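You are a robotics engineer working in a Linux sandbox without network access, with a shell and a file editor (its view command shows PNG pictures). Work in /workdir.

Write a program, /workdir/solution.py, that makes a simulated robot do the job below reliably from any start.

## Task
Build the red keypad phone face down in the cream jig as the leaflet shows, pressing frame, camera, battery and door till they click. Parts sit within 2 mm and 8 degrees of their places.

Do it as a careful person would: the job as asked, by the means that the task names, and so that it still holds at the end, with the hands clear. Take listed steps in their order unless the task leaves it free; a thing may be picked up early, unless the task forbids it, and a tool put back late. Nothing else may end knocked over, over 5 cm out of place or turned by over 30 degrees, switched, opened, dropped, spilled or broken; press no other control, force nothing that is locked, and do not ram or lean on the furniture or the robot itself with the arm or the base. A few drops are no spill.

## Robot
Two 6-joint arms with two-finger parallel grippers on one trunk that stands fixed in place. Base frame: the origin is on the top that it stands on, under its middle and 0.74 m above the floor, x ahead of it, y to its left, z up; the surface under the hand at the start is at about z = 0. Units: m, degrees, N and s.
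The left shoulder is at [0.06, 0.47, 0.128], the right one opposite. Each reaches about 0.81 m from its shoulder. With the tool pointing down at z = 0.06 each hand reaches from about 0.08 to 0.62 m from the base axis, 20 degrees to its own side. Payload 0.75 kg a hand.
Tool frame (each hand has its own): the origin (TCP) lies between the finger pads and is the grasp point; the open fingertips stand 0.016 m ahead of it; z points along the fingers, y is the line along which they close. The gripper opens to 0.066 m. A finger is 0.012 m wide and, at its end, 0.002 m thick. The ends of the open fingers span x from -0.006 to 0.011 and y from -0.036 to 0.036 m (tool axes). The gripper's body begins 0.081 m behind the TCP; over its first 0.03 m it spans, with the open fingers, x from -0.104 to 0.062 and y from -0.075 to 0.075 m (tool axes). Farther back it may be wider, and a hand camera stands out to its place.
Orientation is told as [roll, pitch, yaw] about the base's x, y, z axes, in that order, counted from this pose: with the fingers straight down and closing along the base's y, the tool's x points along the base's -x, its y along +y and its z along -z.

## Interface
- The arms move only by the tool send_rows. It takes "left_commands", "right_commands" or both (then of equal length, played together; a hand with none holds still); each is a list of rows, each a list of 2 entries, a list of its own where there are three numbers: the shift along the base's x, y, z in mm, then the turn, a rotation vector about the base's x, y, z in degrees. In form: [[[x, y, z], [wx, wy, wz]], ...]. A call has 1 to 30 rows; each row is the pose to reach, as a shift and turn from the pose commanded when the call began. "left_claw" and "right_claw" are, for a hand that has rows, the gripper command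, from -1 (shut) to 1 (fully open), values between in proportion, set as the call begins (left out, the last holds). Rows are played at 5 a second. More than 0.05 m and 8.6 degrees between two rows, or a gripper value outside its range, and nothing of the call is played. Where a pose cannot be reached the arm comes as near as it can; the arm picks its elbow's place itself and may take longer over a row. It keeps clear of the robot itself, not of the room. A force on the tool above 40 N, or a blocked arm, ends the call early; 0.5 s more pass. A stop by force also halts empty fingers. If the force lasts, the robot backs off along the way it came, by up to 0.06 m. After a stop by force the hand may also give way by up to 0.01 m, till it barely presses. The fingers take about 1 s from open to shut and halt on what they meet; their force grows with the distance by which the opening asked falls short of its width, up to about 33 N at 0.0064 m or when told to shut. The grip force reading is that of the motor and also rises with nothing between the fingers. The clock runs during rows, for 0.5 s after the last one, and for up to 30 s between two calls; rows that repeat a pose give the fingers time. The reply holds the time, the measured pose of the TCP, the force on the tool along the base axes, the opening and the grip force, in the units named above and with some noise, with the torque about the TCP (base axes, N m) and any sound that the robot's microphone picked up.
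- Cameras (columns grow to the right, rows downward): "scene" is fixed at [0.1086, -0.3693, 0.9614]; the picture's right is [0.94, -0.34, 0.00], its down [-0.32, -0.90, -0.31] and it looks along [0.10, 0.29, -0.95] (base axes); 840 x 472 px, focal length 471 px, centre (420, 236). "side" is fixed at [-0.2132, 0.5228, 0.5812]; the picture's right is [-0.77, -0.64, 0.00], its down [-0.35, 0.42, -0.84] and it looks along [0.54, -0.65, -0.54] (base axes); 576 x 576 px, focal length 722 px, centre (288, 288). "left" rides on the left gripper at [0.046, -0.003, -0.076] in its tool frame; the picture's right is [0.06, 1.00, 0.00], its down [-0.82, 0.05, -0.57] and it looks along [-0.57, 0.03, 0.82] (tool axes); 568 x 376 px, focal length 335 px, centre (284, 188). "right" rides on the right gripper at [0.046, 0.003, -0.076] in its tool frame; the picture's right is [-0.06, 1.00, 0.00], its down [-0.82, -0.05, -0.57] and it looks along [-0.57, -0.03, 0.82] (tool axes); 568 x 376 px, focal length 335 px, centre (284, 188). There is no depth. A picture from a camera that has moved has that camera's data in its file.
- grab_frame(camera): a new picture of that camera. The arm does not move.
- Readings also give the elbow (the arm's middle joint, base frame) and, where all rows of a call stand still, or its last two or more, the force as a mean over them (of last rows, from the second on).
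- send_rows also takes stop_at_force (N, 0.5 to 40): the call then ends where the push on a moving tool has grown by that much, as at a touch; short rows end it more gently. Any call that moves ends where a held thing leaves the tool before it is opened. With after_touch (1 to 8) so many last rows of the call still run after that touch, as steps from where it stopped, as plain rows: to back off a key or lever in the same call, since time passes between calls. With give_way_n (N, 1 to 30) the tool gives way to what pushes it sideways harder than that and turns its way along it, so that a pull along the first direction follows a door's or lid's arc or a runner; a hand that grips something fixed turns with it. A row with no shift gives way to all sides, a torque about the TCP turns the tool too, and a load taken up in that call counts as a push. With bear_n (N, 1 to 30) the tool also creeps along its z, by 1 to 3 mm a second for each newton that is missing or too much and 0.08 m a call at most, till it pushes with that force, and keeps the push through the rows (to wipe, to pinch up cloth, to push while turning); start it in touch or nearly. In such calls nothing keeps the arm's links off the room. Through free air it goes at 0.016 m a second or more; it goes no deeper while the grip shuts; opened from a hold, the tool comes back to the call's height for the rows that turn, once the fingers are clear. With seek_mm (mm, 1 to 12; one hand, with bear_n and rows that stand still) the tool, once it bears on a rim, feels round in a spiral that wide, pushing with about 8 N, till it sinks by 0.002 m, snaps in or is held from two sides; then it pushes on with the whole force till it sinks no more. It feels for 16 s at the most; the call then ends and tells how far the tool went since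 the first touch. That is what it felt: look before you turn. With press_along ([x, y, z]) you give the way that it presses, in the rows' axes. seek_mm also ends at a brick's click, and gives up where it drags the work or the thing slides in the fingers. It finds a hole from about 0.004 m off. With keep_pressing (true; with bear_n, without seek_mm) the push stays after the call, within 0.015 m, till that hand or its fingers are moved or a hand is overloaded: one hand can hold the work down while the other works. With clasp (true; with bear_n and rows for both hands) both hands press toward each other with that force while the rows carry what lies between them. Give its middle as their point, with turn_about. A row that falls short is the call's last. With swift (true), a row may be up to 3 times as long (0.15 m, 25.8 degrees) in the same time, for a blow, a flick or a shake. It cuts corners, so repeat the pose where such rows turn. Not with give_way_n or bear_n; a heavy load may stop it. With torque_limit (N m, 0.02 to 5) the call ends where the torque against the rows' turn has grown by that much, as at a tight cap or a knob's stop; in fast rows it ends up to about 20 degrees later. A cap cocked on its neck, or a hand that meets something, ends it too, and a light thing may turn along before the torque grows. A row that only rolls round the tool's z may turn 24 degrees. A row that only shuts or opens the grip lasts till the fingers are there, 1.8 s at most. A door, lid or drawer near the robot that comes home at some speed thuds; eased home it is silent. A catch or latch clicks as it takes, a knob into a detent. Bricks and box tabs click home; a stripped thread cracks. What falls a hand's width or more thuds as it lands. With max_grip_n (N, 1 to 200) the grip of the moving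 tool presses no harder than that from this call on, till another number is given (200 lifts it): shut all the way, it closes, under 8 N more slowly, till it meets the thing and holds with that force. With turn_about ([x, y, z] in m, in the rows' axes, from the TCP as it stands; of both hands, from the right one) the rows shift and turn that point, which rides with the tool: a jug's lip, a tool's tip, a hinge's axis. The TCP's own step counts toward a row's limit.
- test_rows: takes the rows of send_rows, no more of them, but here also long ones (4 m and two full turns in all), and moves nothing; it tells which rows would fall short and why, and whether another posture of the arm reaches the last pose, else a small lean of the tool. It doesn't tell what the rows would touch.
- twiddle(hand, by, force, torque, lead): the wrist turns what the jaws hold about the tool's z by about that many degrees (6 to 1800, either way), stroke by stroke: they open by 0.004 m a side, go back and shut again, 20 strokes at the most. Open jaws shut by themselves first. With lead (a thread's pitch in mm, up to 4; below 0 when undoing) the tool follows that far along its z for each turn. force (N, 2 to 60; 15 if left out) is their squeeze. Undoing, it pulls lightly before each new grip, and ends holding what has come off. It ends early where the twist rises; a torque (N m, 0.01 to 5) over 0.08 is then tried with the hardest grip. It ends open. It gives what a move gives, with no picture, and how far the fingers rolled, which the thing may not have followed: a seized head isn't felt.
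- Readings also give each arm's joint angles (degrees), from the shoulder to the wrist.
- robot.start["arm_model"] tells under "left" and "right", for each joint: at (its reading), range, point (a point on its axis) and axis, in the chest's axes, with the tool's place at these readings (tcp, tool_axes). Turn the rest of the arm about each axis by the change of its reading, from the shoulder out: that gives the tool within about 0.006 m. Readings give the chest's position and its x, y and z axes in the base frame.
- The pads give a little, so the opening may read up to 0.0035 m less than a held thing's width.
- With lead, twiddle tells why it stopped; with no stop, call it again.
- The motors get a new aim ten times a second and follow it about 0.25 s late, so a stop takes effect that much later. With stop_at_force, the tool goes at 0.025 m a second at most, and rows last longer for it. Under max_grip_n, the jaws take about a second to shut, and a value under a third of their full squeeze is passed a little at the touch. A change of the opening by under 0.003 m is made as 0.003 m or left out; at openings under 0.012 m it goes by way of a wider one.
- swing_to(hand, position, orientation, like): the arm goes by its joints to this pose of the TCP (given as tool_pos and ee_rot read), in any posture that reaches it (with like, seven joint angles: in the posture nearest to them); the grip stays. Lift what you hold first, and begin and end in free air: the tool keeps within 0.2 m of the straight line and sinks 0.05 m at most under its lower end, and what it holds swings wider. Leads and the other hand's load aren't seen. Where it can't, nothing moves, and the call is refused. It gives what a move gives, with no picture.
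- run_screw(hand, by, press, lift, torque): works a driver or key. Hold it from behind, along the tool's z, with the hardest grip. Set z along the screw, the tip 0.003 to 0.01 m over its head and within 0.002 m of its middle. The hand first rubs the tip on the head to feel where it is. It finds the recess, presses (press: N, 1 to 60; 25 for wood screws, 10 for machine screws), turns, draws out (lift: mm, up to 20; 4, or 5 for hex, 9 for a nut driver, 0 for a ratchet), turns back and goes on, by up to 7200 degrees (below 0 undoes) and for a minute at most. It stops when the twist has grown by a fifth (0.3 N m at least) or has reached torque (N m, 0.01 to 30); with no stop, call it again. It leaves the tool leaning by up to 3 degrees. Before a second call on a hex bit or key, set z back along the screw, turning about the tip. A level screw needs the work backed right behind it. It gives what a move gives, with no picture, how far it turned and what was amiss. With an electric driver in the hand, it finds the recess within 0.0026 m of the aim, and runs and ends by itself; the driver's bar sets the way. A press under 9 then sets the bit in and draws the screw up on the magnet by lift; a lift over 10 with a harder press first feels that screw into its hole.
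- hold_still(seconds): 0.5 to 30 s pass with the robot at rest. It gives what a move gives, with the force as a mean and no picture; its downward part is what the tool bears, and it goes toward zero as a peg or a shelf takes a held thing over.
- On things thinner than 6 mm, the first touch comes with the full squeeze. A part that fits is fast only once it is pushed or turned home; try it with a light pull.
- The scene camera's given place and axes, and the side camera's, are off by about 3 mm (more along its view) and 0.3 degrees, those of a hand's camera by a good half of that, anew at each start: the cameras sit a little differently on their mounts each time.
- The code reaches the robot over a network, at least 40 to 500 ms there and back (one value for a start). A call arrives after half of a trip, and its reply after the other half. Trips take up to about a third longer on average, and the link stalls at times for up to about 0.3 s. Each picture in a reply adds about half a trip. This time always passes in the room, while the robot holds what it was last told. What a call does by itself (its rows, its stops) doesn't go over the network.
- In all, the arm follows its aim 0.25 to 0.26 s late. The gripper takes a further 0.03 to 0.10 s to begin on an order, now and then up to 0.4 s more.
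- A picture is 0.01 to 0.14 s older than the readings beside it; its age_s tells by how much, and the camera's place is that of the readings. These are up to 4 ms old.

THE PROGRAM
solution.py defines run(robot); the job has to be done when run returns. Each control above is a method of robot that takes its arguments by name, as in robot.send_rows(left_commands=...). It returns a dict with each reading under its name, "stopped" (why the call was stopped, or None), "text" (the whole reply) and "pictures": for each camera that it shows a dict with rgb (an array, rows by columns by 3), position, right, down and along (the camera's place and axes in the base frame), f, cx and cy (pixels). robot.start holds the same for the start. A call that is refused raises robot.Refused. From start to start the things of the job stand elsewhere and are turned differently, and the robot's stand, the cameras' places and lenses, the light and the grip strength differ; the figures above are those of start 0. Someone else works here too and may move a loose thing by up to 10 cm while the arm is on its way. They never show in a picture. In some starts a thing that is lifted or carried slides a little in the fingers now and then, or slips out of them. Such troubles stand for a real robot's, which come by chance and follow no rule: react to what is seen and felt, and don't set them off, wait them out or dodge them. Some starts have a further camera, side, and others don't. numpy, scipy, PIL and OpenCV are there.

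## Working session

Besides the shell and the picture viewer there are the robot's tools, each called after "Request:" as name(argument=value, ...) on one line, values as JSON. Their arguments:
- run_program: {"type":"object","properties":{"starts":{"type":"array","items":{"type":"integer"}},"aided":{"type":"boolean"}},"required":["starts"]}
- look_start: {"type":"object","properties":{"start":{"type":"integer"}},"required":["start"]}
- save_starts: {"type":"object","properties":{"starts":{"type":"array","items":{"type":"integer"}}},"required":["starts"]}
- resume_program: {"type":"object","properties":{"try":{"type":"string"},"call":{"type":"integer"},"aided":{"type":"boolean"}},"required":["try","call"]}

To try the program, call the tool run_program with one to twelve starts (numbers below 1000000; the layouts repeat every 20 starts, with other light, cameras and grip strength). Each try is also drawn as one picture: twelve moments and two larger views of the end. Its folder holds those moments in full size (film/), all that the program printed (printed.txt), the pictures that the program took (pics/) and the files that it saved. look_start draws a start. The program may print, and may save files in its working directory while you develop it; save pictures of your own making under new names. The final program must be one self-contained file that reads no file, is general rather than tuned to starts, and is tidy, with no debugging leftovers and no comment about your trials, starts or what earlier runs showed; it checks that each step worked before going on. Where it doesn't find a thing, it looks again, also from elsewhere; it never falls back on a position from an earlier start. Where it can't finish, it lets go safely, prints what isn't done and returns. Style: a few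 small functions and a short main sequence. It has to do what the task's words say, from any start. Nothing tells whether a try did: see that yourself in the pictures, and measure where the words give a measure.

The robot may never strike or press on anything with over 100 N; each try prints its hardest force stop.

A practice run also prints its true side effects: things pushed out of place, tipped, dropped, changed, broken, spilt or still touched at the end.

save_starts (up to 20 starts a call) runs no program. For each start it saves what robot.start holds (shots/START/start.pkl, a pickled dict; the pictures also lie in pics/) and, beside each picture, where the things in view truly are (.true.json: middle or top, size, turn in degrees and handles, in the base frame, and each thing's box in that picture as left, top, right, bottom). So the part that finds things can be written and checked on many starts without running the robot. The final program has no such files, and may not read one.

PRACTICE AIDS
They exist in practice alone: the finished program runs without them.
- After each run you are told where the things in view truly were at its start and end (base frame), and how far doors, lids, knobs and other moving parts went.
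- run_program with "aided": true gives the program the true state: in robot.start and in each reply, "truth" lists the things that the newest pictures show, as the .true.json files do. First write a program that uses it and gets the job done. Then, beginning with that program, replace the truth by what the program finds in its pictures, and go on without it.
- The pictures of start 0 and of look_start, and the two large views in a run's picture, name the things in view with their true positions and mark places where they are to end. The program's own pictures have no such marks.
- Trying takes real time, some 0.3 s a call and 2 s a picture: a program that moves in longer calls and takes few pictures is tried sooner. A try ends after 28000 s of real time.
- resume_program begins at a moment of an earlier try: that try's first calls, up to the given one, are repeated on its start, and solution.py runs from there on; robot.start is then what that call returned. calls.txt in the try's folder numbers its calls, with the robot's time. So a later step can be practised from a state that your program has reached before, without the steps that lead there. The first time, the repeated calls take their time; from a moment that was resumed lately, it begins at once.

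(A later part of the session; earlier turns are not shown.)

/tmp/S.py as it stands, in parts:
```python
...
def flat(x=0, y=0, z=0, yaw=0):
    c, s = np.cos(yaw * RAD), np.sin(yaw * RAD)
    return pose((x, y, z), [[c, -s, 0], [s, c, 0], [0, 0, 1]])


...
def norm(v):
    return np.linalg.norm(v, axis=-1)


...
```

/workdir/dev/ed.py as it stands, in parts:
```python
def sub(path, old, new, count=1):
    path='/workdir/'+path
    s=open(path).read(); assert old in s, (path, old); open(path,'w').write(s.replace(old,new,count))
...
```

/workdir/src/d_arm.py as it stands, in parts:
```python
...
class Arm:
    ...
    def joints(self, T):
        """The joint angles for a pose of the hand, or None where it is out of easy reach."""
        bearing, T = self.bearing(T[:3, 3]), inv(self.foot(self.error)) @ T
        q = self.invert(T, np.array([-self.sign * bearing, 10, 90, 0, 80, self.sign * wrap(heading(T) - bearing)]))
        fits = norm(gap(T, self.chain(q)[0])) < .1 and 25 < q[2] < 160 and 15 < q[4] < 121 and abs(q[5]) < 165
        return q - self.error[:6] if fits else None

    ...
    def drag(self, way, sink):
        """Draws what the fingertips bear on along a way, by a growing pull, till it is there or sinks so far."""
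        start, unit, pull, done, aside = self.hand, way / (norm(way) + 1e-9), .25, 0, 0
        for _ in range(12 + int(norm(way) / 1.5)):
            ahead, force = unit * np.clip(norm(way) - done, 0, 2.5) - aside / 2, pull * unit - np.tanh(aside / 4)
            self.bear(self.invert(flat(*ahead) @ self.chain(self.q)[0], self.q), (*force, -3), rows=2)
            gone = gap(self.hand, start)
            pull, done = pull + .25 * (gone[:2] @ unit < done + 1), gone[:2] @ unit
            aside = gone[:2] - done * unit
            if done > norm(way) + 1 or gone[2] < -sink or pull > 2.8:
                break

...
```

```bash
cd /workdir; cat src/e_task.py
```

```text
# ---------------------------------------------------------------- finding things

MIDDLE = flat(290, -40, 0, -90)
NOWHERE = np.zeros((0, 3))
SPOTS = [flat(x, y) for x in (140, 270, 400) for y in range(-380, 300, 150)]
WIDE = [(0, 25), (0, 10), (0, -5), (40, 10), (-40, 10), (0, 45)]
OBLIQUE = [(0, -15), (90, 0, 25), (-90, 0, -25), (0, 40, 25), (0, 40, -25)]
JIG_VIEWS = [(180, 0, 0, 0), (150, 60, 0, 0), (150, -60, 0, 0), (220, 0, -22, 0), (170, 0, 0, 25),
             (170, 0, 0, -25), (150, 0, 22, 0), (140, 125, 5, 0), (140, -125, 5, 0), (135, 0, 0, 0)]


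def level(T, z=None):
    return flat(T[0, 3], T[1, 3], T[2, 3] if z is None else z, heading(T))


def calibrate(arm, jig):
    """Learns the arm's and its camera's errors, and the jig's turn, from views of the jig and the fingers.
    Tells whether the jig was seen well enough."""
    angles, jigs, tips = [], [], []
    spread = np.r_[[4] * 6, [2] * 3, [.25] * 3, .5, .5, 8, 8, .3, .02, .02, 2]
    arm.jig = jig.pose

    def predict(x):
        return [inv(arm.camera_at(q, x[:16])) @ jig.pose @ nudge((0, 0, *x[16:])) for q in angles] + \
               [inv(arm.mount @ nudge(x[6:12]))] * len(tips)

    for rank, stance in enumerate(JIG_VIEWS):
        goal = arm.vantage(arm.jig[:3, 3], *stance)
        if arm.joints(goal) is None or arm.intrusion(goal) or rank > 3 and not jigs:
            continue
        arm.travel(goal, OPEN)
        view = arm.look()
        tries = []
        for tilt in itertools.product((0, -4, 4), repeat=2):
            _, guess = search(view, jig.edges, arm.jig @ nudge((0, 0, 0, *tilt, 0)), 50, 24)
            tries.append(Sighting(view, jig.edges, guess, (9, 9, 9, 5, 5, 5), (9, 7, 5, 4, 3, 2, 1.5, 1.5)))
            if tries[-1].score > .85:
                break
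        best = max(tries, key=lambda s: s.score)
        if best.score > .7 and best.shown > .4:
            angles.append(arm.q)
            jigs.append(best)
        tip = Sighting(view.bare, finger_edges(arm.opening), arm.hand, (3, 3, 3, .4, .4, .4), (12, 8, 5, 3, 2, 1.5))
        tips += [tip] if tip.score > .7 else []
        if jigs:
            x = adjust(jigs + tips, predict, spread)
            arm.error, arm.jig = x[:16], jig.pose @ nudge((0, 0, *x[16:]))
    return len(jigs) >= 4


class Bench:
    """The two arms, the jig and the parts."""

    def __init__(self, robot):
        self.robot, self.arms, self.busy = robot, [Arm(robot, "left"), Arm(robot, "right")], None
        self.jig, self.parts = kit()
        self.held = self.taken = None    # the pose of a part in the hand, and the hand's when it took it
        self.misses = 0                  # how many grips in a row have failed
        self.plates = []                 # the poses of the two rests' base plates

    def use(self, arm):
        """Lets one arm work at a time."""
        if self.busy not in (None, arm):
            self.busy.park()
        self.busy = arm
        return arm

    def overview(self):
        self.use(None)
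        return View(self.robot.grab_frame(camera="scene")["pictures"]["scene"])

    def survey(self):
        """Gives the jig and the parts a first place from the scene camera."""
        for arm in self.arms:
            arm.park()
        view = self.overview()
        small = [part for part in self.parts if part.post is not None]
        score, rest = search(view, np.vstack([moved(p.edges, p.post) for p in small]), raised(MIDDLE, REST), 340)
        for part in small if score > .2 else []:
            part.pose = rest @ part.post
            view = view.without(part.corners(part.pose))
        for thing in [self.jig] + sorted(self.parts, key=lambda p: -p.size[0]):
            if thing.post is None:
                score, T = thing.match(view, level(MIDDLE, thing.lies), 340)
                if score > .3:
                    thing.pose, view = T, view.without(thing.corners(T))
        for part, post in ((small[-1], small[-1].post), (self.parts[0], flat(-1, -80))):
            self.plates += [part.pose @ inv(post)] if part.pose is not None else []

    def find_jig(self):
        for lead in self.leads(self.jig):
            self.jig.pose = level(lead, JIG_TOP)
            if all(calibrate(self.use(arm), self.jig) for arm in self.arms[::-1]):
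                return
        raise Trouble("the jig is not to be found")

    def nearest(self, T):
        return sorted(self.arms, key=lambda arm: norm(arm.points[0, :2] - T[:2, 3]))

    def view_of(self, T, distance, stances, arms=None):
        """A hand's view of a place, from the first stance that is in reach and clear of the room."""
        options = []
        for arm, (rank, stance) in itertools.product(arms or self.nearest(T)[:1], enumerate(stances)):
            goal = cruising(arm.vantage(T[:3, 3], distance, *stance))
            if arm.joints(goal) is not None:
                options.append((arm.intrusion(goal) + rank, arm, goal))
        if not options:
            return None
        _, arm, goal = min(options, key=lambda option: option[0])
        self.use(arm).travel(goal, OPEN)
        return arm.look()

    def leads(self, part):
        """Poses at which a part may lie: where it was last seen, then the best of ever more views."""
        if part.pose is not None:
            yield part.pose
        known = [p.pose for p in self.parts[::-1] if p.pose is not None and not p.fitted and p.size[0] < 30]
        around = part.pose if part.pose is not None else known[0] if known else MIDDLE
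        for place in [around, None] + sorted(SPOTS, key=lambda T: norm(gap(T, around)[:2])):
            if place is None:
                view, place, radius = self.overview(), MIDDLE, 340
            else:
                view, radius = self.view_of(place, 240, WIDE), 170
            for least in (.25, .3) if view else ():
                score, T = spot(view, part, flat(*place[:2, 3], 0, heading(around)), radius)
                if score > least:
                    yield T
                view = view.without(part.corners(T))

    def ground(self, part, points):
        """The height of what is known to lie at these points, but for the part itself."""
        jig, others = (self.busy or self.arms[0]).jig, [p for p in self.parts if p is not part and not p.fitted]
        phone = self.parts[0].size + 8 * bool(part.click)
        boxes = [(jig, self.jig.size, JIG_TOP), (jig, phone, (jig @ part.built)[2, 3] + part.rim)]
        boxes += [(T, PLATE, PLATE[2]) for T in self.plates]
        boxes += [(p.pose, p.size, p.pose[2, 3] + p.size[2]) for p in others if p.pose is not None]
        boxes += [(p.first, .7 * p.size, p.first[2, 3]) for p in self.parts if p.first is not None]
        return np.max([top * covered(T, size, points) for T, size, top in boxes], 0)

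    def grip_point(self, part, T):
        """Where along a part at T, and how high on it, the fingertips have the most room."""
        if part.propped(T):
            return 0, part.tips
        options = []
        for x in np.array([0, -.15, .15, -.3, .3]) * part.size[0] * (part.size[0] > 30):
            points = carry(T, [(x + dx, side * (part.size[1] / 2 + 3), 0) for dx in (-5, 5) for side in (-1, 1)])
            tips = max(part.tips, np.max(self.ground(part, points) - points[:, 2]))
            options.append((tips + abs(x) / 15, x, min(tips, 4, max(part.tips, part.size[2] - 1.8))))
        return min(options)[1:]

    def grasp(self, part, T, favoured=None):
        """The best arm for a part at T and its hand's pose on the part, or twice None.

        A hand that leans outward keeps the elbow bent, where the arm is steadier."""
        seat, (x, tips), options = self.jig.pose @ part.built, self.grip_point(part, T), [(np.inf, None, None)]
        for arm, turn, lean in itertools.product(self.arms, (0, 180), range(-21, 22, 3)):
            hold = flat(x, 0, tips + TOE * abs(lean) * RAD, turn) @ leaning(lean)
            qs = [arm.joints(raised(end @ hold, 25)) for end in (T, seat)]
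            if all(q is not None and q[2] > 30 for q in qs):
                strain = 200 / qs[0][2] + 500 / qs[1][2] + sum(abs(q[5]) / 40 + max(0, q[2] - 130) / 10 for q in qs)
                strain += .25 * abs(lean) + 2 * max(0, abs(lean) - 15) + arm.intrusion(T @ hold)
                options.append((strain - 20 * (arm is (favoured or part.taker)), arm, hold))
        return min(options, key=lambda option: option[0])[1:]

    def examine(self, part, lead):
        """Looks at a lead from the side and from above.  Tells whether the two views agree on the part."""
        arm, hold = self.grasp(part, lead)
        if not arm:
            return False
        yaw = wrap(heading(lead @ hold) - arm.bearing(lead[:3, 3]))
        stances = [(yaw + k * np.sign(yaw), 0) for k in (-70, 70, -45, 45)] + OBLIQUE
        first = self.view_of(lead, 135, stances[part.looks % 9:] + stances[:part.looks % 9], [arm])
        part.looks += 1
        one = first and recognise(first, part, lead)
        if not one:
            return False
        part.pose = level(one.pose)
        other, hold = self.grasp(part, part.pose, arm)
        if other is not arm:
            return False
        above = raised(part.pose @ hold, max(18, CRUISE - 4 - part.pose[2, 3] - hold[2, 3]))
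        if not arm.travel(above, min(OPEN, part.size[1] + 16)):
            return False
        arm.anchor()
        second = arm.look()
        two = recognise(second, part, one.pose)
        if not two:
            return False
        T, score = triangulate(part, [first, second], [one, two])
        sure = score >= (.6 if part.long else .5)
        askew = norm(T[2, :2]) > 4 * RAD and norm(T[2, :2] * part.size[:2]) > 1.2
        part.pose = level(two.pose) if not sure else T if askew else level(T)
        return sure

    def locate(self, part):
        """Finds a part, and ends with the open hand over it."""
        for lead in self.leads(part):
            for _ in range(3):
                part.pose = lead
                if self.examine(part, lead):
                    return
                if part.pose is lead:
                    break
                lead = part.pose
        raise Trouble("the %s is not to be found" % part.name)

    def pick(self, part):
        """Grips a part and lifts it.  Beside one that lies on something, the fingertips first feel for that."""
        self.locate(part)
        if self.misses and not part.propped(part.pose):
            self.make_room(part)
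            self.locate(part)
        arm, self.misses = self.busy, self.misses + 1
        for T in (part.pose, level(part.pose)):
            other, hold = self.grasp(part, T, arm)
            if other is arm:
                break
        else:
            raise Setback("it lies out of this hand's reach")
        goal, overturned = T @ hold, part.taker and part.overturned(arm.look(), part.pose)
        if not part.propped(T):
            arm.fingers(part.size[1] + 7)
            arm.settle(goal @ flat(z=part.size[2] + 1 - hold[2, 3]), part.size[0], .8, 1)
        if part.propped(T) or self.grip_point(part, T)[1] > .5:
            arm.settle(goal, part.size[0], .8, .45, tries=24 if part.propped(T) else 8)
        else:
            arm.bear(arm.joints(goal), (0, 0, -2))
            arm.bear(arm.q, (0, 0, -.7), rows=3)
        if lowest(inv(part.pose) @ arm.hand) > part.size[2] + .5 or norm(gap(arm.hand, goal)[:2]) > 3:
            raise Setback("the fingers do not get round it")
        for grip in (part.grip, part.grip + 4):
            if arm.opening > part.size[1] + .5:
                arm.fingers(0, max_grip_n=grip)
        self.held, self.taken = inv(arm.hand) @ part.pose, arm.hand
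        if not self.holds(part):
            raise Setback("the fingers missed it")
        self.held, self.misses = pose(self.held[:3, 3] * (1, 0, 1), squared(self.held)), 0
        if not part.taker:
            part.first, part.taker = part.pose, arm
        arm.lift(12)
        if not self.holds(part):
            raise Setback("it slipped")
        if overturned:
            self.turn_over(part)
            raise Setback("it lay upside down")

    def turn_over(self, part):
        """Turns a card over: the hands tilt toward each other, and the other takes it by its ends and lays it down."""
        giver, taker = sorted(self.arms, key=lambda arm: arm is not self.busy)
        meeting, lean = flat(270, 0, 230, 90 * taker.sign), np.clip(self.held[0, 2] / RAD, -13, 13)
        giver.travel(meeting @ leaning(-55) @ flat(yaw=90 * giver.sign) @ leaning(-lean))
        goal = pose((giver.hand @ self.held)[:3, 3], meeting[:3, :3]) @ leaning(55) @ flat(z=-3)
        with contextlib.suppress(Setback):    # the card may leave the giver as the taker grips
            taker.travel(goal @ flat(z=30), OPEN)
            taker.travel(goal)
            taker.turn(goal)
            taker.fingers(0, max_grip_n=part.grip)
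        free, self.busy = (giver, taker) if abs(taker.opening - part.size[0]) < 3 else (taker, giver)
        free.fingers(part.size[0] + 4)
        free.travel(free.hand @ flat(z=40))
        free.park()
        self.busy.anchor()
        part.pose = self.busy.jig
        place = part.pose[:3, 3] + self.way_out(part)
        part.pose = flat(*place[:2], self.ground(part, place), self.busy.bearing(place))
        self.put_down(raised(part.pose, 2.5) @ leaning(-18))

    def touch(self, part, T, margin):
        """Sets the shut fingertips lightly on the middle of a part at T.  Gives the hand's pose for that."""
        arm = self.busy
        arm.fingers(0)
        goal = pose(carry(T, (0, 0, part.top)), arm.hand[:3, :3])
        goal = raised(goal, min(TOE, part.size[0] / 4) * abs(goal[2, 0]))
        arm.travel(raised(goal, 9 + margin))
        arm.settle(raised(goal, 3.5 + margin), 0, .8, 1.2)
        arm.bear(arm.joints(goal), (0, 0, -3))
        return goal

    def way_out(self, part, spared=NOWHERE):
        """The shift that takes a part, without climbing, off some points and to even ground with room to grip."""
        arm, room = self.busy, np.vstack([part.patch(margin, .6) for margin in (0, 6, 12, 18)])
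        options = []
        for yaw in heading(part.pose) + np.arange(0, 360, 15):
            ways = np.outer(np.arange(0, 101, 5), flat(yaw=yaw)[:3, 0])
            under = self.ground(part, part.patch() + ways[:, None])
            climbs = np.cumsum(np.maximum(0, np.diff(under, axis=0, prepend=under[:1])).mean(1))
            for way, heights, climb in list(zip(ways, under, climbs))[3::2]:
                T, uneven = flat(*way) @ part.pose, np.r_[heights, self.ground(part, room + way)] - heights.min()
                cost = 60 * abs(uneven).mean() + 150 * climb + 10 * covered(T, part.size, spared).sum()
                cost += norm(way) / 5 + norm(gap(T, arm.jig)[:2]) / 5 + arm.intrusion(flat(*way) @ arm.hand)
                options.append((cost, way))
        return min(options, key=lambda option: option[0])[1]

    def shove(self, part, spared=NOWHERE):
        """Draws a part toward free ground under the shut fingertips."""
        arm = self.busy
        self.touch(part, part.pose, 2)
        arm.drag(self.way_out(part, spared)[:2], REST)
        part.pose = flat(*arm.hand[:2, 3], min(part.pose[2, 3], arm.hand[2, 3] - part.top), heading(part.pose))
        arm.bear(arm.q, (0, 0, 0))
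        arm.lift()

    def make_room(self, part):
        """For a part that the fingers could not get at: by turns, draws a loose part beside it away, or itself."""
        arm, above, room = self.busy, self.busy.hand, part.patch(30)
        view, crowding = self.view_of(part.pose, 220, WIDE, [arm]), []
        arm.travel(above)
        for other in self.parts if view else ():
            if other is not part and not other.fitted and other.lies == TABLE:
                beside = view.without(part.corners(part.pose), self.jig.corners(arm.jig))
                seen = recognise(beside, other, other.match(beside, level(part.pose, TABLE), 110)[1])
                other.pose = level(seen.pose) if seen else other.pose
                if seen and covered(other.pose, other.size, room).any():
                    crowding += [] if covered(part.pose, part.size + 16, other.pose[:3, 3]) else [other]
        if crowding and self.misses % 2:
            self.shove(crowding[0], room)
        else:
            self.shove(part)

    def holds(self, part):
        return self.held is not None and -3 < self.busy.opening - part.size[1] < .5

    def seat(self, view, part):
        """A part's seat, from what a view shows of the jig and of the large parts that are in it."""
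        arm, fitted = self.busy, [p for p in self.parts if p.fitted]
        jig, spread, seen = arm.jig, (.7, .7, .4, .2, .2, .25), {}
        for rank, thing in enumerate([self.jig] + fitted):
            if thing.long:
                free = view.without(*(p.corners(jig @ p.built) for p in fitted[rank:]))
                sighting = Sighting(free, thing.edges, jig @ thing.built, spread, (6, 4, 3, 2, 1.5, 1.5)[2 * bool(rank):])
                if not rank or sighting.shown > .1 and sighting.score > .6:
                    seen[thing], jig = sighting, jig if rank else sighting.pose
        offsets = {thing: thing.offset for thing in seen if thing.base}

        def predict(x):
            for (thing, offset), (dx, dy, yaw) in zip(offsets.items(), x[6:].reshape(-1, 3)):
                thing.offset = offset @ flat(dx, dy, 0, yaw)
            return [inv(view.pose) @ arm.jig @ nudge(x) @ thing.built for thing in seen]

        slack = np.repeat([.25 if thing.base is self.jig else .15 for thing in offsets], 3)
        x = adjust(seen.values(), predict, np.r_[spread, slack])
        return view.pose @ predict(x)[0] @ part.base.built @ part.seat

    def over(self, part, seat):
        """The hand's pose that holds a part, as level as the arm can, just clear of its seat's rim."""
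        for tilt in sorted(range(-20, 21), key=abs):
            T = seat @ leaning(tilt) @ inv(self.held)
            T = raised(T, part.rim + max(part.size[0] / 2 * abs(tilt) * RAD, seat[2, 3] - lowest(T)))
            q = self.busy.joints(raised(T, 10))
            if q is not None and q[2] > 30:
                return T
        raise Trouble("the %s cannot be held over its seat" % part.name)

    def aim(self, part):
        """From one picture: the hand's pose for letting go of a part, as that now sits in the fingers."""
        arm = self.busy
        view = arm.look()
        seen = in_hand(view, part, arm.hand @ self.held)
        if seen.score < .35:
            raise Setback("it is not to be seen between the fingers")
        self.held = inv(arm.hand) @ seen.pose
        return self.over(part, self.seat(view.without(part.corners(seen.pose)), part))

    def place(self, part):
        """Brings a part over its seat, by as many looks as it takes, and lets it in."""
        arm, length = self.busy, part.size[0] * bool(part.period)
        arm.travel(raised(self.over(part, arm.jig @ part.base.built @ part.seat), 10))
        goal = self.aim(part)
        for _ in range(8):
            if not arm.near(goal, length, 1.5, 3, sag=4):
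                if gap(arm.hand, goal)[2] < 3:
                    arm.lift(5)
                arm.settle(raised(goal, 3), length, 1, 1.5)
            arm.settle(goal, length, .3, 1, sag=4, tries=12)
            goal = self.aim(part)
            if arm.clicks or arm.near(goal, length, .4, 1.3, sag=4):
                part.pose, self.held = level(arm.hand @ self.held), None
                arm.fingers(part.size[1] + 5)
                return arm.lift()
        raise Setback("the hand does not come to rest over the seat")

    def inspect(self, part):
        """Looks at a part's seat with the hand upright.  Gives the seat, and how far the part lies off it."""
        arm = self.busy
        seat = arm.jig @ part.base.built @ part.seat
        stances = [flat(*carry(seat, (0, 0, 27)), heading(arm.hand)) @ leaning(lean)
                   for lean in sorted(range(-15, 16, 3), key=abs)]
        goal = next((T for T in stances if (q := arm.joints(T)) is not None and q[2] > 35), arm.hand)
        if norm(gap(goal, arm.hand)[:3]) > 8 or norm(gap(goal, arm.hand)[3:]) > 2:
            arm.travel(goal)
        arm.fingers(OPEN)
        view = arm.look()
        seat = self.seat(view.without(part.corners(seat)), part)
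        due = raised(seat, 0 if arm.clicks else part.click)
        guesses = due, part.match(view, due, 8, 16)[1]
        seen = max((Sighting(view, part.edges, T, (2, 2, .5, 1.5, 1.5, 4), (6, 4, 3, 2, 1.5)) for T in guesses),
                   key=lambda sighting: merit(view, part, sighting))
        if merit(view, part, seen) < .35 or part.overturned(view, seen.pose):
            return seat, np.inf
        ray = gap(seen.pose, view.pose)[:3]    # the picture tells least along this
        found = flat(*np.clip(gap(due, seen.pose)[2], -1.5, 1.5) * ray / ray[2]) @ seen.pose
        miss = abs(local_gap(found, due))
        part.pose, part.offset = level(found), level(inv(seat) @ found, 0)
        return seat, max(miss[0], miss[1] + part.size[0] / 2 * RAD * miss[5] * bool(part.period), miss[2])

    def press(self, part, seat, astray):
        """Presses on a part with the shut fingertips, till it clicks if it should, and tells how high it stands.
        One that lies astray is first drawn to its seat under a light touch."""
        arm, clicks = self.busy, self.busy.clicks
        goal = self.touch(part, seat @ part.offset, 2 * astray)
        if astray:
            arm.drag(gap(seat, seat @ part.offset)[:2], 1.2)
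        q = arm.q if astray else arm.joints(goal)
        for force in range(8, 32, 4):
            if not part.click or arm.clicks > clicks or gap(arm.hand, goal)[2] > part.click + 1.2:
                break
            arm.bear(q, (0, 0, -force))
        height = gap(arm.hand, goal)[2]
        arm.bear(arm.q, (0, 0, 0))
        arm.lift()
        return height

    def home(self, part):
        """Works a part that lies on or close to its seat into it.  Tells whether it clicked, or else is right in."""
        arm = self.busy
        seat, miss = self.inspect(part)
        astray = miss > (1.5 if part.click else .9)
        for allowed in (1.4, 1.4, 1.6, 1.6, 2, 2):
            if miss > 4.5 and not arm.clicks:
                break
            height = self.press(part, seat, astray and not arm.clicks)
            seat, miss = self.inspect(part)
            if arm.clicks if part.click else not astray and miss + max(height, 0) < allowed:
                return True
            astray = not astray
        return False

    def put_down(self, goal):
        """Lets go of what the hand holds, with the hand at that pose."""
        arm = self.busy
        arm.travel(raised(goal, 8))
        arm.settle(raised(goal, 1), 0, 1, 1, tries=8)
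        self.held = None
        arm.fingers(arm.opening + 8)
        arm.lift()

    def recover(self, part):
        """Gets the hand clear after a setback, and notes where a part that left it should be."""
        arm = self.busy
        if self.held is not None and ("left the tool" in (arm.reply["stopped"] or "") or not self.holds(part)):
            part.pose, self.held = level(arm.hand @ self.held, min(REST, arm.hand[2, 3])), None
            arm.fingers(min(OPEN, max(arm.opening, part.size[1]) + 6))
        arm.lift(max(3, CRUISE + 10 - arm.hand[2, 3]))
        arm.anchor()

    def fit(self, part):
        """Picks a part, places it, presses it home and checks it; after a setback, goes on from how things stand.
        A part that was fitted before is only looked at, if it still lies right."""
        placed, failed = part.fitted, False
        for arm in self.arms:
            arm.clicks = 0
        for attempt in range(16):
            try:
                if failed and self.busy:
                    self.recover(part)
                    placed = self.held is None and norm(gap(part.pose, self.busy.jig @ part.built)[:2]) < 5
                if part.fitted and self.inspect(part)[1] < 1.4:
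                    return
                part.fitted = failed = False
                if self.held is not None and attempt % 3 == 2:
                    self.put_down(self.taken)
                if not placed:
                    if self.held is None:
                        self.pick(part)
                    self.place(part)
                if self.home(part):
                    part.fitted = True
                    return
                placed, part.offset = False, np.eye(4)
            except (Setback, self.robot.Refused) as setback:
                print("Setback with the %s: %s" % (part.name, setback))
                failed = True
        raise Trouble("the %s does not go in" % part.name)

    def leave(self):
        """Lets go of what is held and takes the hand out of the way."""
        if self.held is not None:
            self.put_down(self.taken)
        self.use(None)


def squared(held):
    """The turn of a thing in the hand once the flat fingers have set its sides true."""
    side = np.array([0, np.sign(held[1, 1]), 0])
    along = held[:3, 0] * (1, 0, 1) / norm(held[::2, 0][:2])
    return np.c_[along, side, np.cross(along, side)]


def spot(view, thing, near, radius):
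    """The best match of a thing in a wide view, on a rest or on the table."""
    return max((thing.match(view, level(near, z), radius) for z in (REST, TABLE)), key=lambda match: match[0])


def merit(view, part, seen):
    """How well a sighting bears out a part's edges and its colour."""
    spots, shown = view.pixels(carry(seen.seen, part.spots)), min(1, seen.shown / (.5 if part.size[0] > 100 else .8))
    return seen.score * shown * likeness(view, spots[None], part.colour).mean()


def recognise(view, part, near):
    """The best sighting of a part close to a pose, level or leaning, or None."""
    def attempt(T, reach, turn, tilt, doubt):
        guess = part.match(view, T, reach, turn)[1]
        seen = Sighting(view, part.edges, guess, (3, 3, 2 + tilt / 2, tilt, tilt, 4), (6, 4, 3, 2, 1.5, 1.5))
        return max(best, (merit(view, part, seen) - doubt, seen), key=lambda pair: pair[0])

    best = -1, None
    best = attempt(near, 15, 30, 1, 0)
    for z in (near[2, 3], REST, TABLE, 8, 24):
        if best[0] < .85:
            best = attempt(level(near, z), 45, 360, 1, .05)
    for step, reach, turn in ((24, 25, 360), (12, 10, 24)):
        around = level(near) if turn == 360 else best[1].pose
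        for tilt in itertools.product((-step, 0, step), repeat=2):
            if best[0] < .8:
                best = attempt(around @ nudge((0, 0, 0, *tilt, 0)), reach, turn, 6, .05)
    return best[1] if best[0] >= .5 else None


def triangulate(part, views, sightings):
    """A part's pose as the second of two views has it, and the worse view's merit for that.
    The first view may be a little displaced, as the arm is not quite where it reads."""
    T = sightings[1].pose

    def predict(x):
        return inv(views[0].pose) @ flat(*x[6:]) @ T @ nudge(x), inv(views[1].pose) @ T @ nudge(x)

    for _ in range(2):
        x = adjust(sightings, predict, (20, 20, 20, 5, 5, 10, .6, .6, .6))
        poses = [view.pose @ seen for view, seen in zip(views, predict(x))]
        sightings = [Sighting(view, part.edges, guess, (.5, .5, .5, 1, 1, 1)) for view, guess in zip(views, poses)]
        T = poses[1]
    agree = norm(x[6:]) < 3.5 and all(norm(gap(seen.pose, guess)[:3]) < 1.2 for seen, guess in zip(sightings, poses))
    return T, agree * min(merit(view, part, seen) for view, seen in zip(views, sightings))


def in_hand(view, part, guess):
    """A part's sighting between the fingers, where it may have slid along them or swung."""
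    seen = Sighting(view, part.marks, guess, (1.5, .15, .3, .4, 1.5 if part.long else .2, .4), (6, 4, 3, 2, 1.5, 1.5))
    if seen.score < .8:
        spread, tilts = ((2, .2, 1.2, .5, 3, .6), range(-12, 13, 4)) if part.long else ((2, .2, .3, .4, .2, .4), [0])
        slid = max((Sighting(view, part.marks, guess @ nudge((x, 0, 0, 0, tilt, 0)), spread)
                    for x in range(-8, 9, 2) for tilt in tilts), key=lambda sighting: sighting.score)
        if slid.score > seen.score + .15:
            return slid
    return seen


def run(robot):
    bench, troubles = Bench(robot), (Trouble, Setback, robot.Refused)
    try:
        bench.survey()
        bench.find_jig()
        for part in bench.parts:
            for step in (*part.hides, part):
                bench.fit(step)
        print("The phone is built.")
    except troubles as trouble:
        print("Stopped: %s.  Not fitted: %s." % (trouble, ", ".join(p.name for p in bench.parts if not p.fitted)))
    with contextlib.suppress(*troubles):
        bench.leave()
```

```bash
cd /workdir; cp -r src src_old7; cat dev/ed.py; cat dev/mk.py; cat sum.sh 2>/dev/null || cat dev/sum.sh; cat src/a_geo.py src/b_vision.py src/c_parts.py
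```

```text
def sub(path, old, new, count=1):
    path='/workdir/'+path
    s=open(path).read(); assert old in s, (path, old); open(path,'w').write(s.replace(old,new,count))
def between(path, a, b, new):
    path='/workdir/'+path
    s=open(path).read(); i=s.index(a); j=s.index(b,i) if b else len(s); open(path,'w').write(s[:i]+new+s[j:])
import sys,lib
s=lib.build()
if sys.argv[1:]!=['final']:
    s+=open('/workdir/dev/hooks.py').read()+(open(sys.argv[1]).read() if sys.argv[1:] else '')
open('/workdir/solution.py','w').write(s);compile(s,'s','exec');print(len(s.split('\n')),'lines')
#!/bin/bash
python judge.py $(cd ../runs; ls -d $1*) | cut -c1-170; for r in ../runs/$1*; do echo "$(basename $r): $(grep -E "Setback|Stopped|built|REFUSED|Trace|Error" $r/printed.txt | sed 's/Setback with the //; s/stopped in row.*the held thing left.*/SLIP/; s/Not fitted.*//' | cut -c1-70 | uniq -c | sed 's/^ *//' | tr '\n' '|')"; done
"""Builds the keypad phone in its jig.  Lengths are in mm, poses are 4 x 4 matrices."""
import contextlib
import copy
import functools
import itertools

import cv2
import numpy as np
from scipy.spatial.transform import Rotation

RAD = np.pi / 180


class Trouble(Exception):
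    """A step that could not be done."""


class Setback(Exception):
    """Something went amiss that another attempt may mend."""


# ---------------------------------------------------------------- poses

def pose(place=(0, 0, 0), turn=np.eye(3)):
    T = np.eye(4)
    T[:3, :3], T[:3, 3] = turn, place
    return T


def flat(x=0, y=0, z=0, yaw=0):
    c, s = np.cos(yaw * RAD), np.sin(yaw * RAD)
    return pose((x, y, z), [[c, -s, 0], [s, c, 0], [0, 0, 1]])


def nudge(v):
    """Pose from a shift and a rotation vector in degrees."""
    return pose(v[:3], cv2.Rodrigues(np.array(v[3:6], float) * RAD)[0])


def leaning(angle):
    return nudge((0, 0, 0, 0, angle, 0))


def gap(A, B):
    """Shift and rotation vector in degrees that lead from pose B to pose A."""
    turn = Rotation.from_matrix(A[:3, :3] @ B[:3, :3].T).as_rotvec(degrees=True)
    return np.r_[A[:3, 3] - B[:3, 3], turn]


def inv(T):
    return pose(-T[:3, 3] @ T[:3, :3], T[:3, :3].T)


def carry(T, points):
    return np.asarray(points, float) @ T[:3, :3].T + T[:3, 3]


def covered(T, size, points):
    """Which of the points lie over or under a box of that size at T."""
    return np.all(abs(carry(inv(T), points)[..., :2]) < size[:2] / 2 + 1, -1)


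def heading(T):
    return np.arctan2(T[1, 0], T[0, 0]) / RAD


def raised(T, by):
    return flat(z=by) @ T


def wrap(angle, period=360):
    return (angle + period / 2) % period - period / 2


def norm(v):
    return np.linalg.norm(v, axis=-1)


# ---------------------------------------------------------------- edges of things
# An edge sample is a row: point, height of the point when its side faces the camera,
# direction along the edge (counter-clockwise), and the colour change from inside to outside.

LIGHTER, DARKER = (1, 1, 1), (-1, -1, -1)
FROM_RED, TO_RED, FROM_GOLD, FROM_BLUE = (-1, 1, .3), (1, -.5, -.5), (-.6, -1, .6), (1, .3, -.6)


def samples(points, directions, change, foot=None):
    change = np.tile(np.array(change) / norm(change), (len(points), 1))
    low = points[:, 2] if foot is None else np.full(len(points), foot)
    return np.c_[points, low, directions / norm(directions)[:, None], change]


def line(a, b, change, foot=None, count=None):
    a, b = np.array(a, float), np.array(b, float)
    count = count or max(2, round(norm(b - a) / 1.6))
    steps = (np.arange(count)[:, None] + .5) / count
    return samples(a + (b - a) * steps, np.tile(b - a, (count, 1)), change, foot)


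def disc(x, y, z, radius, change, foot=None, count=16):
    a = (np.arange(count) + .5) * 2 * np.pi / count
    c, s = np.cos(a), np.sin(a)
    return samples(np.c_[x + radius * c, y + radius * s, z + 0 * a], np.c_[-s, c, 0 * a], change, foot)


def panel(x, y, z, length, width, change, corner=.6, foot=None):
    a, b, c = length / 2, width / 2, corner
    sides = [((c - a, -b), (a - c, -b)), ((a, c - b), (a, b - c)), ((a - c, b), (c - a, b)), ((-a, b - c), (-a, c - b))]
    rows = [line((x + p[0], y + p[1], z), (x + q[0], y + q[1], z), change, foot) for p, q in sides]
    if corner > 3:
        ring = disc(x, y, z, corner, change, foot)
        ring[:, :2] += np.sign(ring[:, :2] - (x, y)) * (a - c, b - c)
        rows.append(ring)
    return np.vstack(rows)


def moved(edges, T):
    points = carry(T, edges[:, :3])
    return np.c_[points, edges[:, 3] + points[:, 2] - edges[:, 2], edges[:, 4:7] @ T[:3, :3].T, edges[:, 7:]]


# ---------------------------------------------------------------- seeing

def camera_pose(picture):
    axes = np.transpose([picture["right"], picture["down"], picture["along"]])
    return pose(1000 * np.array(picture["position"]), Rotation.from_matrix(axes).as_matrix())


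class View:
    """A picture, the pose of its camera, and the pixels in which nothing is in the way."""

    def __init__(self, picture):
        self.image = cv2.GaussianBlur(np.asarray(picture["rgb"], "f4") / 255, (0, 0), .5)
        self.focal, self.centre = picture["f"], np.array([picture["cx"], picture["cy"]]) - .5
        self.pose = camera_pose(picture)
        self.clear = np.zeros(self.image.shape[:2], "f4")
        self.clear[3:-3, 3:-3] = 1

    def pixels(self, seen):
        """Pixels of points that are given in the camera's axes."""
        return seen[..., :2] / np.maximum(seen[..., 2:], 1) * self.focal + self.centre

    def without(self, *bodies):
        """This view, blind to what lies behind convex bodies given by their corners."""
        view = copy.copy(self)
        view.clear = self.clear.copy()
        for corners in bodies:
            outline = cv2.convexHull(np.int32(np.round(self.pixels(carry(inv(self.pose), corners)))))
            cv2.fillConvexPoly(view.clear, outline, 0)
            cv2.polylines(view.clear, [outline], True, 0, 5)
        return view


def lookup(image, pixels, how=cv2.INTER_CUBIC):
    return cv2.remap(image, np.float32(pixels), None, how)


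def facing(edges, eye):
    """The edge points as they show from a place: a side that faces it shows its foot."""
    near = (eye[0] - edges[:, 0]) * edges[:, 5] > (eye[1] - edges[:, 1]) * edges[:, 4]
    return np.c_[edges[:, :2], np.where(near, edges[:, 3], edges[:, 2])]


def trace(view, edges, T, reach):
    """Looks across each edge of a thing at T, in the camera's axes, for its colour change.

    Gives the offsets in pixels, their slopes with the thing's pose, and which are shown and found."""
    points = facing(edges, inv(T)[:3, 3])
    seen = carry(T, points)
    at = view.pixels(seen)
    along = view.pixels(carry(T, points + .1 * edges[:, 4:7])) - at
    along /= norm(along)[:, None] + 1e-9
    across = along[:, ::-1] * (-1, 1)
    steps = np.arange(-reach - 1, reach + 1.01, .25)
    strip = at[:, None] + across[:, None] * steps[:, None]
    colours = sum(lookup(view.image, strip + k * along[:, None]) for k in (-.8, 0, .8)) / 3
    level = np.einsum("nsc,nc->ns", colours, edges[:, 7:])
    rise = level[:, 4:] - level[:, :-4]
    a, b, c, steps = rise[:, :-2], rise[:, 1:-1], rise[:, 2:], steps[3:-3]
    merit = b * (b >= a) * (b > c) * np.exp(-(steps / reach) ** 2)
    best = np.arange(len(edges)), merit.argmax(1)
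    offset = steps[best[1]] + np.clip((a - c)[best] / (2 * (a - 2 * b + c)[best] - 1e-9), -.5, .5) / 4
    shown = (lookup(view.clear, at[None], cv2.INTER_LINEAR)[0] > .99) & (seen[:, 2] > 20)
    slope = np.c_[across * view.focal, -np.sum(across * (at - view.centre), 1)] / seen[:, 2:] @ T[:3, :3]
    faint = np.clip(.05 * colours.mean((1, 2)), .006, .015)
    burnt = np.einsum("nsc,nc->ns", colours > .97, edges[:, 7:] ** 2)
    inside, outside = (burnt[best[0], np.clip(best[1] + k, 0, len(steps) + 5)] for k in (-2, 8))
    bloom, slope = .8 * (inside - outside), np.c_[slope, np.cross(points, slope) * RAD]    # glare swells a face
    blur = 1 + .6 * abs(bloom)
    return (offset - bloom) / blur, slope / blur[:, None], shown, shown & (merit[best] > faint)


def local_gap(A, B):
    return gap(inv(B) @ A, np.eye(4))


class Sighting:
    """The pose of a thing in one view, fitted to its edges from a guess with a known spread."""

    def __init__(self, view, edges, guess, spread, reaches=(4, 3, 2, 1.5, 1.5)):
        start = T = inv(view.pose) @ guess
        prior = np.diag(1. / np.square(spread))
        for reach in reaches:
            offset, slope, shown, found = trace(view, edges, T, reach)
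            step = np.zeros(6)
            for _ in range(5):
                weight = found / (1 + ((offset - slope @ step) / max(.5, .3 * reach)) ** 2) ** 2 * 4
                firm, pull = slope.T * weight @ slope, slope.T * weight @ offset
                step = np.linalg.solve(firm + prior, pull - prior @ local_gap(T, start))
            T = T @ nudge(step)
        self.seen, self.pose = T, view.pose @ T
        self.shown = shown.mean()
        self.score = np.sum(found & (abs(offset - slope @ step) < .7)) / max(shown.sum(), 16)
        ray = inv(T)[:3, 3] / np.ptp(edges[:, :2], axis=0).max()
        doubt = np.diag([.13, .13, .13, .08, .08, .04]) ** 2
        doubt[:3, :3] += np.outer(ray, ray) * .2 ** 2
        soften = np.linalg.inv(np.eye(6) + firm @ doubt)
        self.firm, self.pull = soften @ firm, soften @ (pull - firm @ step)


def adjust(sightings, predict, spread):
    """The unknowns, each about 0 within its spread, with which predict() best gives the sightings."""
    def misses(x):
        return np.array([local_gap(T, s.seen) for T, s in zip(predict(x), sightings)])

    x, prior = np.zeros(len(spread)), np.diag(1. / np.square(spread))
    for _ in range(4):
        miss = misses(x)
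        slopes = np.stack([(misses(x + d) - miss) / .01 for d in .01 * np.eye(len(x))], -1)
        firm = prior + sum(J.T @ s.firm @ J for J, s in zip(slopes, sightings))
        pull = sum(J.T @ (s.pull - s.firm @ m) for J, m, s in zip(slopes, miss, sightings))
        x = x + np.linalg.solve(firm, pull - prior @ x)
    return x


def likeness(view, pixels, colour):
    """1 at the pixels that are hidden or may show that colour in some light or under a sheen, less at the others."""
    due, shown = np.float32(np.log(np.add(colour, .04))), lookup(view.image, pixels, cv2.INTER_LINEAR)
    like = shown.max(-1) > .8
    for sheen in (0, np.maximum(0, shown.min(-1, keepdims=True) - min(colour))):
        off = np.log(shown - sheen + .04) - due
        bright = off.mean(-1, keepdims=True)
        like |= (abs(bright[..., 0]) < .9) & (norm(off - bright) < .15 + .35 * norm(due - due.mean()))
    return .2 + .8 * np.maximum(like, 1 - lookup(view.clear, pixels, cv2.INTER_LINEAR))


def search(view, edges, near, radius, sweep=360, spots=None, colour=None):
    """Slides and turns a thing's edges, and spots of its colour, over the plane of the pose near.
    Gives the best score and pose."""
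    size, level = norm(edges[:, :2]).max(), np.median(edges[:, 2])
    eye = (inv(near) @ view.pose)[:3, 3]
    cell = max(norm(eye) / view.focal, size / 45, radius / 250)
    count, rim = int(radius / cell), int(1.3 * size / cell) + 4
    axis = cell * np.arange(-count - rim, count + rim + 1)
    ground = np.stack([*np.meshgrid(axis, axis), np.full((len(axis),) * 2, level)], -1)
    at = view.pixels(carry(inv(view.pose) @ near, ground))
    blur = .5 * cell * view.focal / norm(eye)
    plan, clear = lookup(cv2.GaussianBlur(view.image, (0, 0), blur), at), lookup(view.clear, at, cv2.INTER_LINEAR)

    @functools.cache
    def response(change, way):
        shade = plan @ np.float32(change)
        gx, gy = cv2.Sobel(shade, -1, 1, 0, scale=1 / 8), cv2.Sobel(shade, -1, 0, 1, scale=1 / 8)
        steep = np.hypot(gx, gy) + 1e-6
        agree = (gx * float(np.cos(way * np.pi / 8)) + gy * float(np.sin(way * np.pi / 8))) / steep
        return cv2.GaussianBlur(agree * agree * agree * steep / (steep + .015) * clear, (0, 0), .6)

    def window(image, point):
        u, v = np.int32(np.clip(np.round(point[:2] / cell), -rim, rim)) + rim
        return image[v:v + 2 * count + 1, u:u + 2 * count + 1]

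    edges, like, best = edges[::len(edges) // 250 + 1], colour and likeness(view, at, colour), (-1, near)
    turns = int(sweep * RAD * size / cell / 1.5) + 1
    for yaw in sweep * ((np.arange(turns) + .5) / turns - .5):
        points = carry(flat(yaw=yaw), facing(edges, carry(flat(yaw=-yaw), eye)))
        points += (eye - points) * (level - points[:, 2:]) / (eye[2] - points[:, 2:])
        ways = np.round((np.arctan2(-edges[:, 4], edges[:, 5]) + yaw * RAD) * 8 / np.pi) % 16
        total = sum(window(response(tuple(c), way), point) for point, way, c in zip(points, ways, edges[:, 7:]))
        if colour:
            total *= sum(window(like, point) for point in carry(flat(yaw=yaw), spots)) / len(spots)
        _, top, _, (u, v) = cv2.minMaxLoc(total / len(edges))
        if top > best[0]:
            best = top, near @ flat(cell * (u - count), cell * (v - count), 0, yaw)
    return best


# ---------------------------------------------------------------- the kit
# A thing's origin is the middle of its underside (the jig's: of its top); x points to the phone's top end.

REST, TABLE, JIG_TOP, PLATE = 16, 0, 12, np.array([150, 220, 7])


class Thing:
    def __init__(self, name, size, colour, edges, period=360):
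        """The colour is that of its spots; the period is the turn after which it looks the same."""
        self.name, self.size, self.colour, self.period = name, np.array(size, float), colour, period
        self.edges, self.long = np.vstack(edges), size[0] > 20
        self.marks = self.edges if self.long else np.vstack(edges[1:])    # edges that show against any ground
        grid = itertools.product((-1, 0, 1), (-1, 1) if size[0] > 100 else (-1, -.45, .45, 1), [1])
        self.spots = np.array(list(grid)) * self.size * ((.38, .38, 1) if size[1] > 20 else (.11, .11, 1))
        self.base, self.fitted, self.offset = None, False, np.eye(4)      # the offset is its pose on its seat
        self.pose = self.first = None    # where it was last seen, and where it was first taken from
        self.looks = 0                   # how often it was looked for
        self.lies = REST                 # the height at which it is laid out
        self.post = None                 # its place on the small parts' rest
        self.hides = ()                  # the loose parts that it covers
        self.stripe = None               # how far from its middle a blue stripe marks its top
        self.taker = None                # the arm that first took it

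    @property
    def built(self):
        """Its pose on the jig."""
        return self.base.built @ self.seat @ self.offset if self.base else np.eye(4)

    def corners(self, T):
        return carry(T, np.array(list(itertools.product((-.5, .5), (-.5, .5), (0, 1)))) * self.size)

    def patch(self, margin=0, share=1):
        """Points spread over a share of its length, and over its width and a margin on either side."""
        grid = np.array([(x * share, y, 0) for x in np.linspace(-.5, .5, 9) for y in np.linspace(-.5, .5, 5)])
        return carry(self.pose, grid * (self.size + (0, 2 * margin, 0)))

    def propped(self, T):
        """Whether at T it lies on its own post."""
        return T[2, 3] > REST - 2.5 and (self.first is None or norm(gap(T, self.first)[:2]) < 4)

    def overturned(self, view, T):
        """Whether a view shows its stripe at neither end."""
        if self.stripe is None:
            return False
        spots = carry(inv(view.pose) @ T, [(x * self.stripe, y, 0) for x in (-1, 1) for y in (-4, 0, 4)])
        red, _, blue = lookup(view.image, view.pixels(spots)[None])[0].T
        return not np.any(blue > red + .02)

    def match(self, view, near, radius, sweep=360):
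        return search(view, self.edges, near, radius, min(sweep, self.period), self.spots, self.colour)

    def goes(self, base, seat, rim, tips, top, grip=9, click=0):
        """Its seat on another thing, and the height over it at which all is clear of the seat's rim and
        catches; how high on it the fingertips hold it, and how hard; how high its middle is, where they
        press it; and how far it stands proud till it is clicked in."""
        self.base, self.seat, self.rim, self.click = base, flat(*seat), rim, click
        self.tips, self.top, self.grip = tips, top, grip
        return self


def board_outline(z=1):
    corners = [(-44, -21.4), (47.5, -21.4), (47.5, -16), (53, -16), (53, 16), (47.5, 16), (47.5, 21.4),
               (-44, 21.4), (-44, 16), (-53, 16), (-53, -16), (-44, -16)]
    return [line((*a, z), (*b, z), (1, -1, .45), 0) for a, b in zip(corners, corners[1:] + corners[:1])]


def kit():
    """The jig, and the parts in the leaflet's order."""
    three, gold_edge = (-1, 0, 1), (-1, -.8, -.2)
    pale, gold, yellow = (.6, .61, .59), (.5, .42, .22), (.65, .55, .14)
    jig = Thing("jig", (146, 70, 4), None, [
        panel(0, 0, 0, 146, 70, (-1, -.6, -.3), 5.2),
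        *(disc(67.5 * i, 29 * j, 1, 2.85, (1, 0, -1), count=12) for i in (-1, 1) for j in (-1, 1))], 180)
    housing = Thing("front housing", (112, 48, 5), (.3, .11, .1), [
        panel(0, 0, 4.2, 111.8, 47.9, FROM_RED, 5.5, 1.5), panel(21.9, 0, 2.2, 37.9, 30.9, TO_RED),
        *(panel(7.7 * i - 37.6, 11.35 * j + .15, 2.2, 6.25, 10, TO_RED, 1.5) for i in range(5) for j in three)])
    display = Thing("display", (41, 34, 2.7), pale, [
        panel(0, 0, 2.8, 41, 34, DARKER, 1.5, .3), line((-19, -9, 2.8), (-9, -9, 2.8), (0, .5, 1)),
        line((-7.85, -8, 2.8), (-7.85, 8, 2.8), (0, .5, 1)), line((-9, 9, 2.8), (-19, 9, 2.8), (0, .5, 1))])
    keymat = Thing("keymat", (40, 36.2, 2.7), pale, [
        panel(0, 0, 2.5, 40.2, 36.3, DARKER, 2), disc(14.65, 0, 2.95, 5, (1, 1, .5)),
        *(disc(7.7 * i - 15.65, 11.35 * j, 3.05, 1.3, LIGHTER, count=6) for i in range(4) for j in three)])
    microphone = Thing("microphone", (8, 8, 3), gold, [
        panel(0, 0, 2.85, 8, 8, FROM_BLUE, 1.2, .55), disc(0, 0, 3.2, 2.2, (-1, -.2, 1))], 90)
    earpiece = Thing("earpiece", (7, 12, 3), gold, [
        panel(0, 0, 2.7, 7, 12, (1, .7, .3), 1.2, .45), panel(0, 0, 3.2, 4.7, 8.35, gold_edge, .3)], 180)
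    board = Thing("circuit board", (106, 42.8, 2.4), (.25, .37, .28), [
        *board_outline(), panel(22.2, 0, 2.4, 28.15, 38.25, DARKER), panel(-19, 0, 1.9, 14, 16, (0, 1, 0), foot=1),
        panel(-49.5, 0, 2.6, 6.05, 8.1, DARKER)])
    frame = Thing("middle frame", (112, 48, 7), (.17, .17, .18), [
        panel(0, 0, 6.05, 111.8, 47.7, LIGHTER, 5.5, .3), panel(0, 0, 7.5, 29.7, 19.7, DARKER, 2),
        *(panel(3 * i - 5, 2.53 * j, 6.25, 3.3, 1.5, gold_edge, .3) for i in (-1, 1) for j in three),
        *(disc(26.4, 9.45 + 3.5 * j, 9.3, 1, gold_edge, count=4) for j in three)])
    camera = Thing("camera", (9, 9, 5), (.17, .21, .35), [
        panel(0, 0, 3.9, 9, 9, (.6, 1, -.5), .8, .5), disc(0, 0, 6, 1.76, (.5, .2, -1), count=24)], 90)
    motor = Thing("vibration motor", (10, 10, 3), yellow, [
        disc(0, 0, 2.85, 4.93, (-.5, -.8, -1), count=20), disc(0, 0, 3.2, 3.32, (-.2, 0, 1))], 0)
    speaker = Thing("loudspeaker", (17.8, 17.8, 4.5), pale, [
        disc(0, 0, 3.5, 8.95, (1, .7, .3), .75, 28), disc(0, 0, 4.6, 6, DARKER, count=24)], 0)
    sim = Thing("SIM card", (25, 15, .8), yellow, [
        panel(0, 0, .8, 25, 15, FROM_GOLD, 2.9, 0), panel(-8.56, 0, .8, 5, 13, FROM_BLUE)])
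    battery = Thing("battery", (53, 34, 4.6), pale, [
        panel(-2.35, 0, 4.5, 48.45, 34, DARKER), line((26.5, -16, 4.5), (26.5, 3, 4.5), (1, .6, 0), 0),
        *(panel(25, 9.5 + 3.5 * j, 5, 3.25, 2.35, gold_edge, .4) for j in three)])
    door = Thing("battery door", (112, 48, 8), (.48, .21, .19), [
        panel(0, 0, 7.25, 111.45, 47.45, FROM_RED, 5.5, -.3), disc(42, 0, 8.4, 5, (0, -1, -1)),
        disc(42, 0, 8.4, 3.65, LIGHTER), *(panel(3 * i - 46.33, -8.9, 8.1, 1.4, 12, TO_RED, .3) for i in range(5))])
    for part, post in ((earpiece, (-50, -82)), (microphone, (0, -82)), (camera, (50, -82)), (speaker, (-50, -8)),
                       (motor, (5, -8)), (sim, (55, -8)), (battery, (0, 70))):
        part.post = flat(*post)
    board.hides, door.hides, sim.stripe = (display, keymat, microphone), (motor, speaker), 8.5
    jig.lies, frame.lies, door.lies = JIG_TOP, TABLE, TABLE
    return jig, [
        housing.goes(jig, (0, 0, 0), rim=4, tips=.3, top=4.2, grip=14),
        display.goes(housing, (22, 0, 1.85), rim=2.9, tips=-.9, top=3.3),
        keymat.goes(housing, (-22, 0, 1.75), rim=3, tips=-.6, top=3.5, grip=6),
        microphone.goes(housing, (-49, 0, 1.7), rim=3, tips=-.9, top=3.5),
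        earpiece.goes(housing, (49, 0, 1.7), rim=3, tips=-.9, top=3.5),
        board.goes(housing, (0, 0, 5.9), rim=2, tips=-1.1, top=1),
        frame.goes(housing, (0, 0, 4), rim=7, tips=1.8, top=6, grip=16, click=1),
        camera.goes(frame, (42, 0, 6), rim=3, tips=-.9, top=6, click=2),
        motor.goes(frame, (-41, 12, 6), rim=3, tips=-.7, top=3),
        speaker.goes(frame, (-41, -9, 6), rim=3, tips=-.5, top=4.6),
        sim.goes(frame, (0, 0, 5.9), rim=2.2, tips=-1.1, top=.6, grip=5),
        battery.goes(frame, (0, 0, 7.4), rim=7, tips=-.6, top=4.6, grip=14, click=1.2),
        door.goes(frame, (0, 0, 6), rim=7, tips=1.5, top=7.5, grip=14, click=2)]
```

```bash
cd /workdir/dev; python - <<'E'
from ed import *
sub('src/d_arm.py','''            if done > norm(way) + 1 or gone[2] < -sink or pull > 2.8:
''','''            if done > norm(way) + 1 or gone[2] < -sink or pull > 2.8 or self.q[2] < 26:
''')
sub('src/e_task.py','''                options.append((cost, way))
''','''                options.append((cost + 30 * (arm.joints(flat(*way) @ arm.hand) is None), way))
''')
E
python rs.py 056_start68 260 5 left 290 -50 16 -85 2; cat rs.py; cat x14.py; ls ../runs | tail -15
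```

```text
1387 lines
"""python rs.py RUN CALL PARTINDEX SIDE x y z yaw [nparts] -> builds a resume solution"""
import sys,glob,subprocess
run,call,k,side=sys.argv[1],int(sys.argv[2]),int(sys.argv[3]),sys.argv[4];P=[float(x) for x in sys.argv[5:9]];n=int(sys.argv[9]) if sys.argv[9:] else 1
fs=sorted(int(f.split('_')[-1][:-4]) for f in glob.glob(f'/workdir/runs/{run}/state_*.pkl'));st=max(f for f in fs if f<=call)
open('x14.py','w').write(f'''BASE = {call}
def main(robot):
    b = restore(robot, '/workdir/runs/{run}/state_{st}.pkl')
    for a in b.arms: a.read(robot.start); a.command = a.q + a.play.mean(0) * a.load(a.q)
    for p in b.parts[6], b.parts[12]:
        if not p.fitted: p.lies = TABLE; p.pose = level(p.pose, TABLE)
    arm = b.busy = b.arms[{int(side=='right')}]; arm.anchor(); arm.lift(15); arm.anchor()
    p = b.parts[{k}]; p.first = p.pose; p.taker = arm; p.pose = flat(*{P})
    FITS.extend(q for q in b.parts if q.fitted)
    for p in b.parts[{k}:{k+n}]: b.fit(p)
    b.use(None)
''')
subprocess.run(['python','mk.py','x14.py'])
BASE = 260
def main(robot):
    b = restore(robot, '/workdir/runs/056_start68/state_235.pkl')
    for a in b.arms: a.read(robot.start); a.command = a.q + a.play.mean(0) * a.load(a.q)
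    for p in b.parts[6], b.parts[12]:
        if not p.fitted: p.lies = TABLE; p.pose = level(p.pose, TABLE)
    arm = b.busy = b.arms[0]; arm.anchor(); arm.lift(15); arm.anchor()
    p = b.parts[5]; p.first = p.pose; p.taker = arm; p.pose = flat(*[290.0, -50.0, 16.0, -85.0])
    FITS.extend(q for q in b.parts if q.fitted)
    for p in b.parts[5:7]: b.fit(p)
    b.use(None)
054_start45
055_start45
056_start60
056_start61
056_start64
056_start65
056_start66
056_start67
056_start68
056_start69
056_start70
056_start71
056_start72
056_start83
057_start68
```

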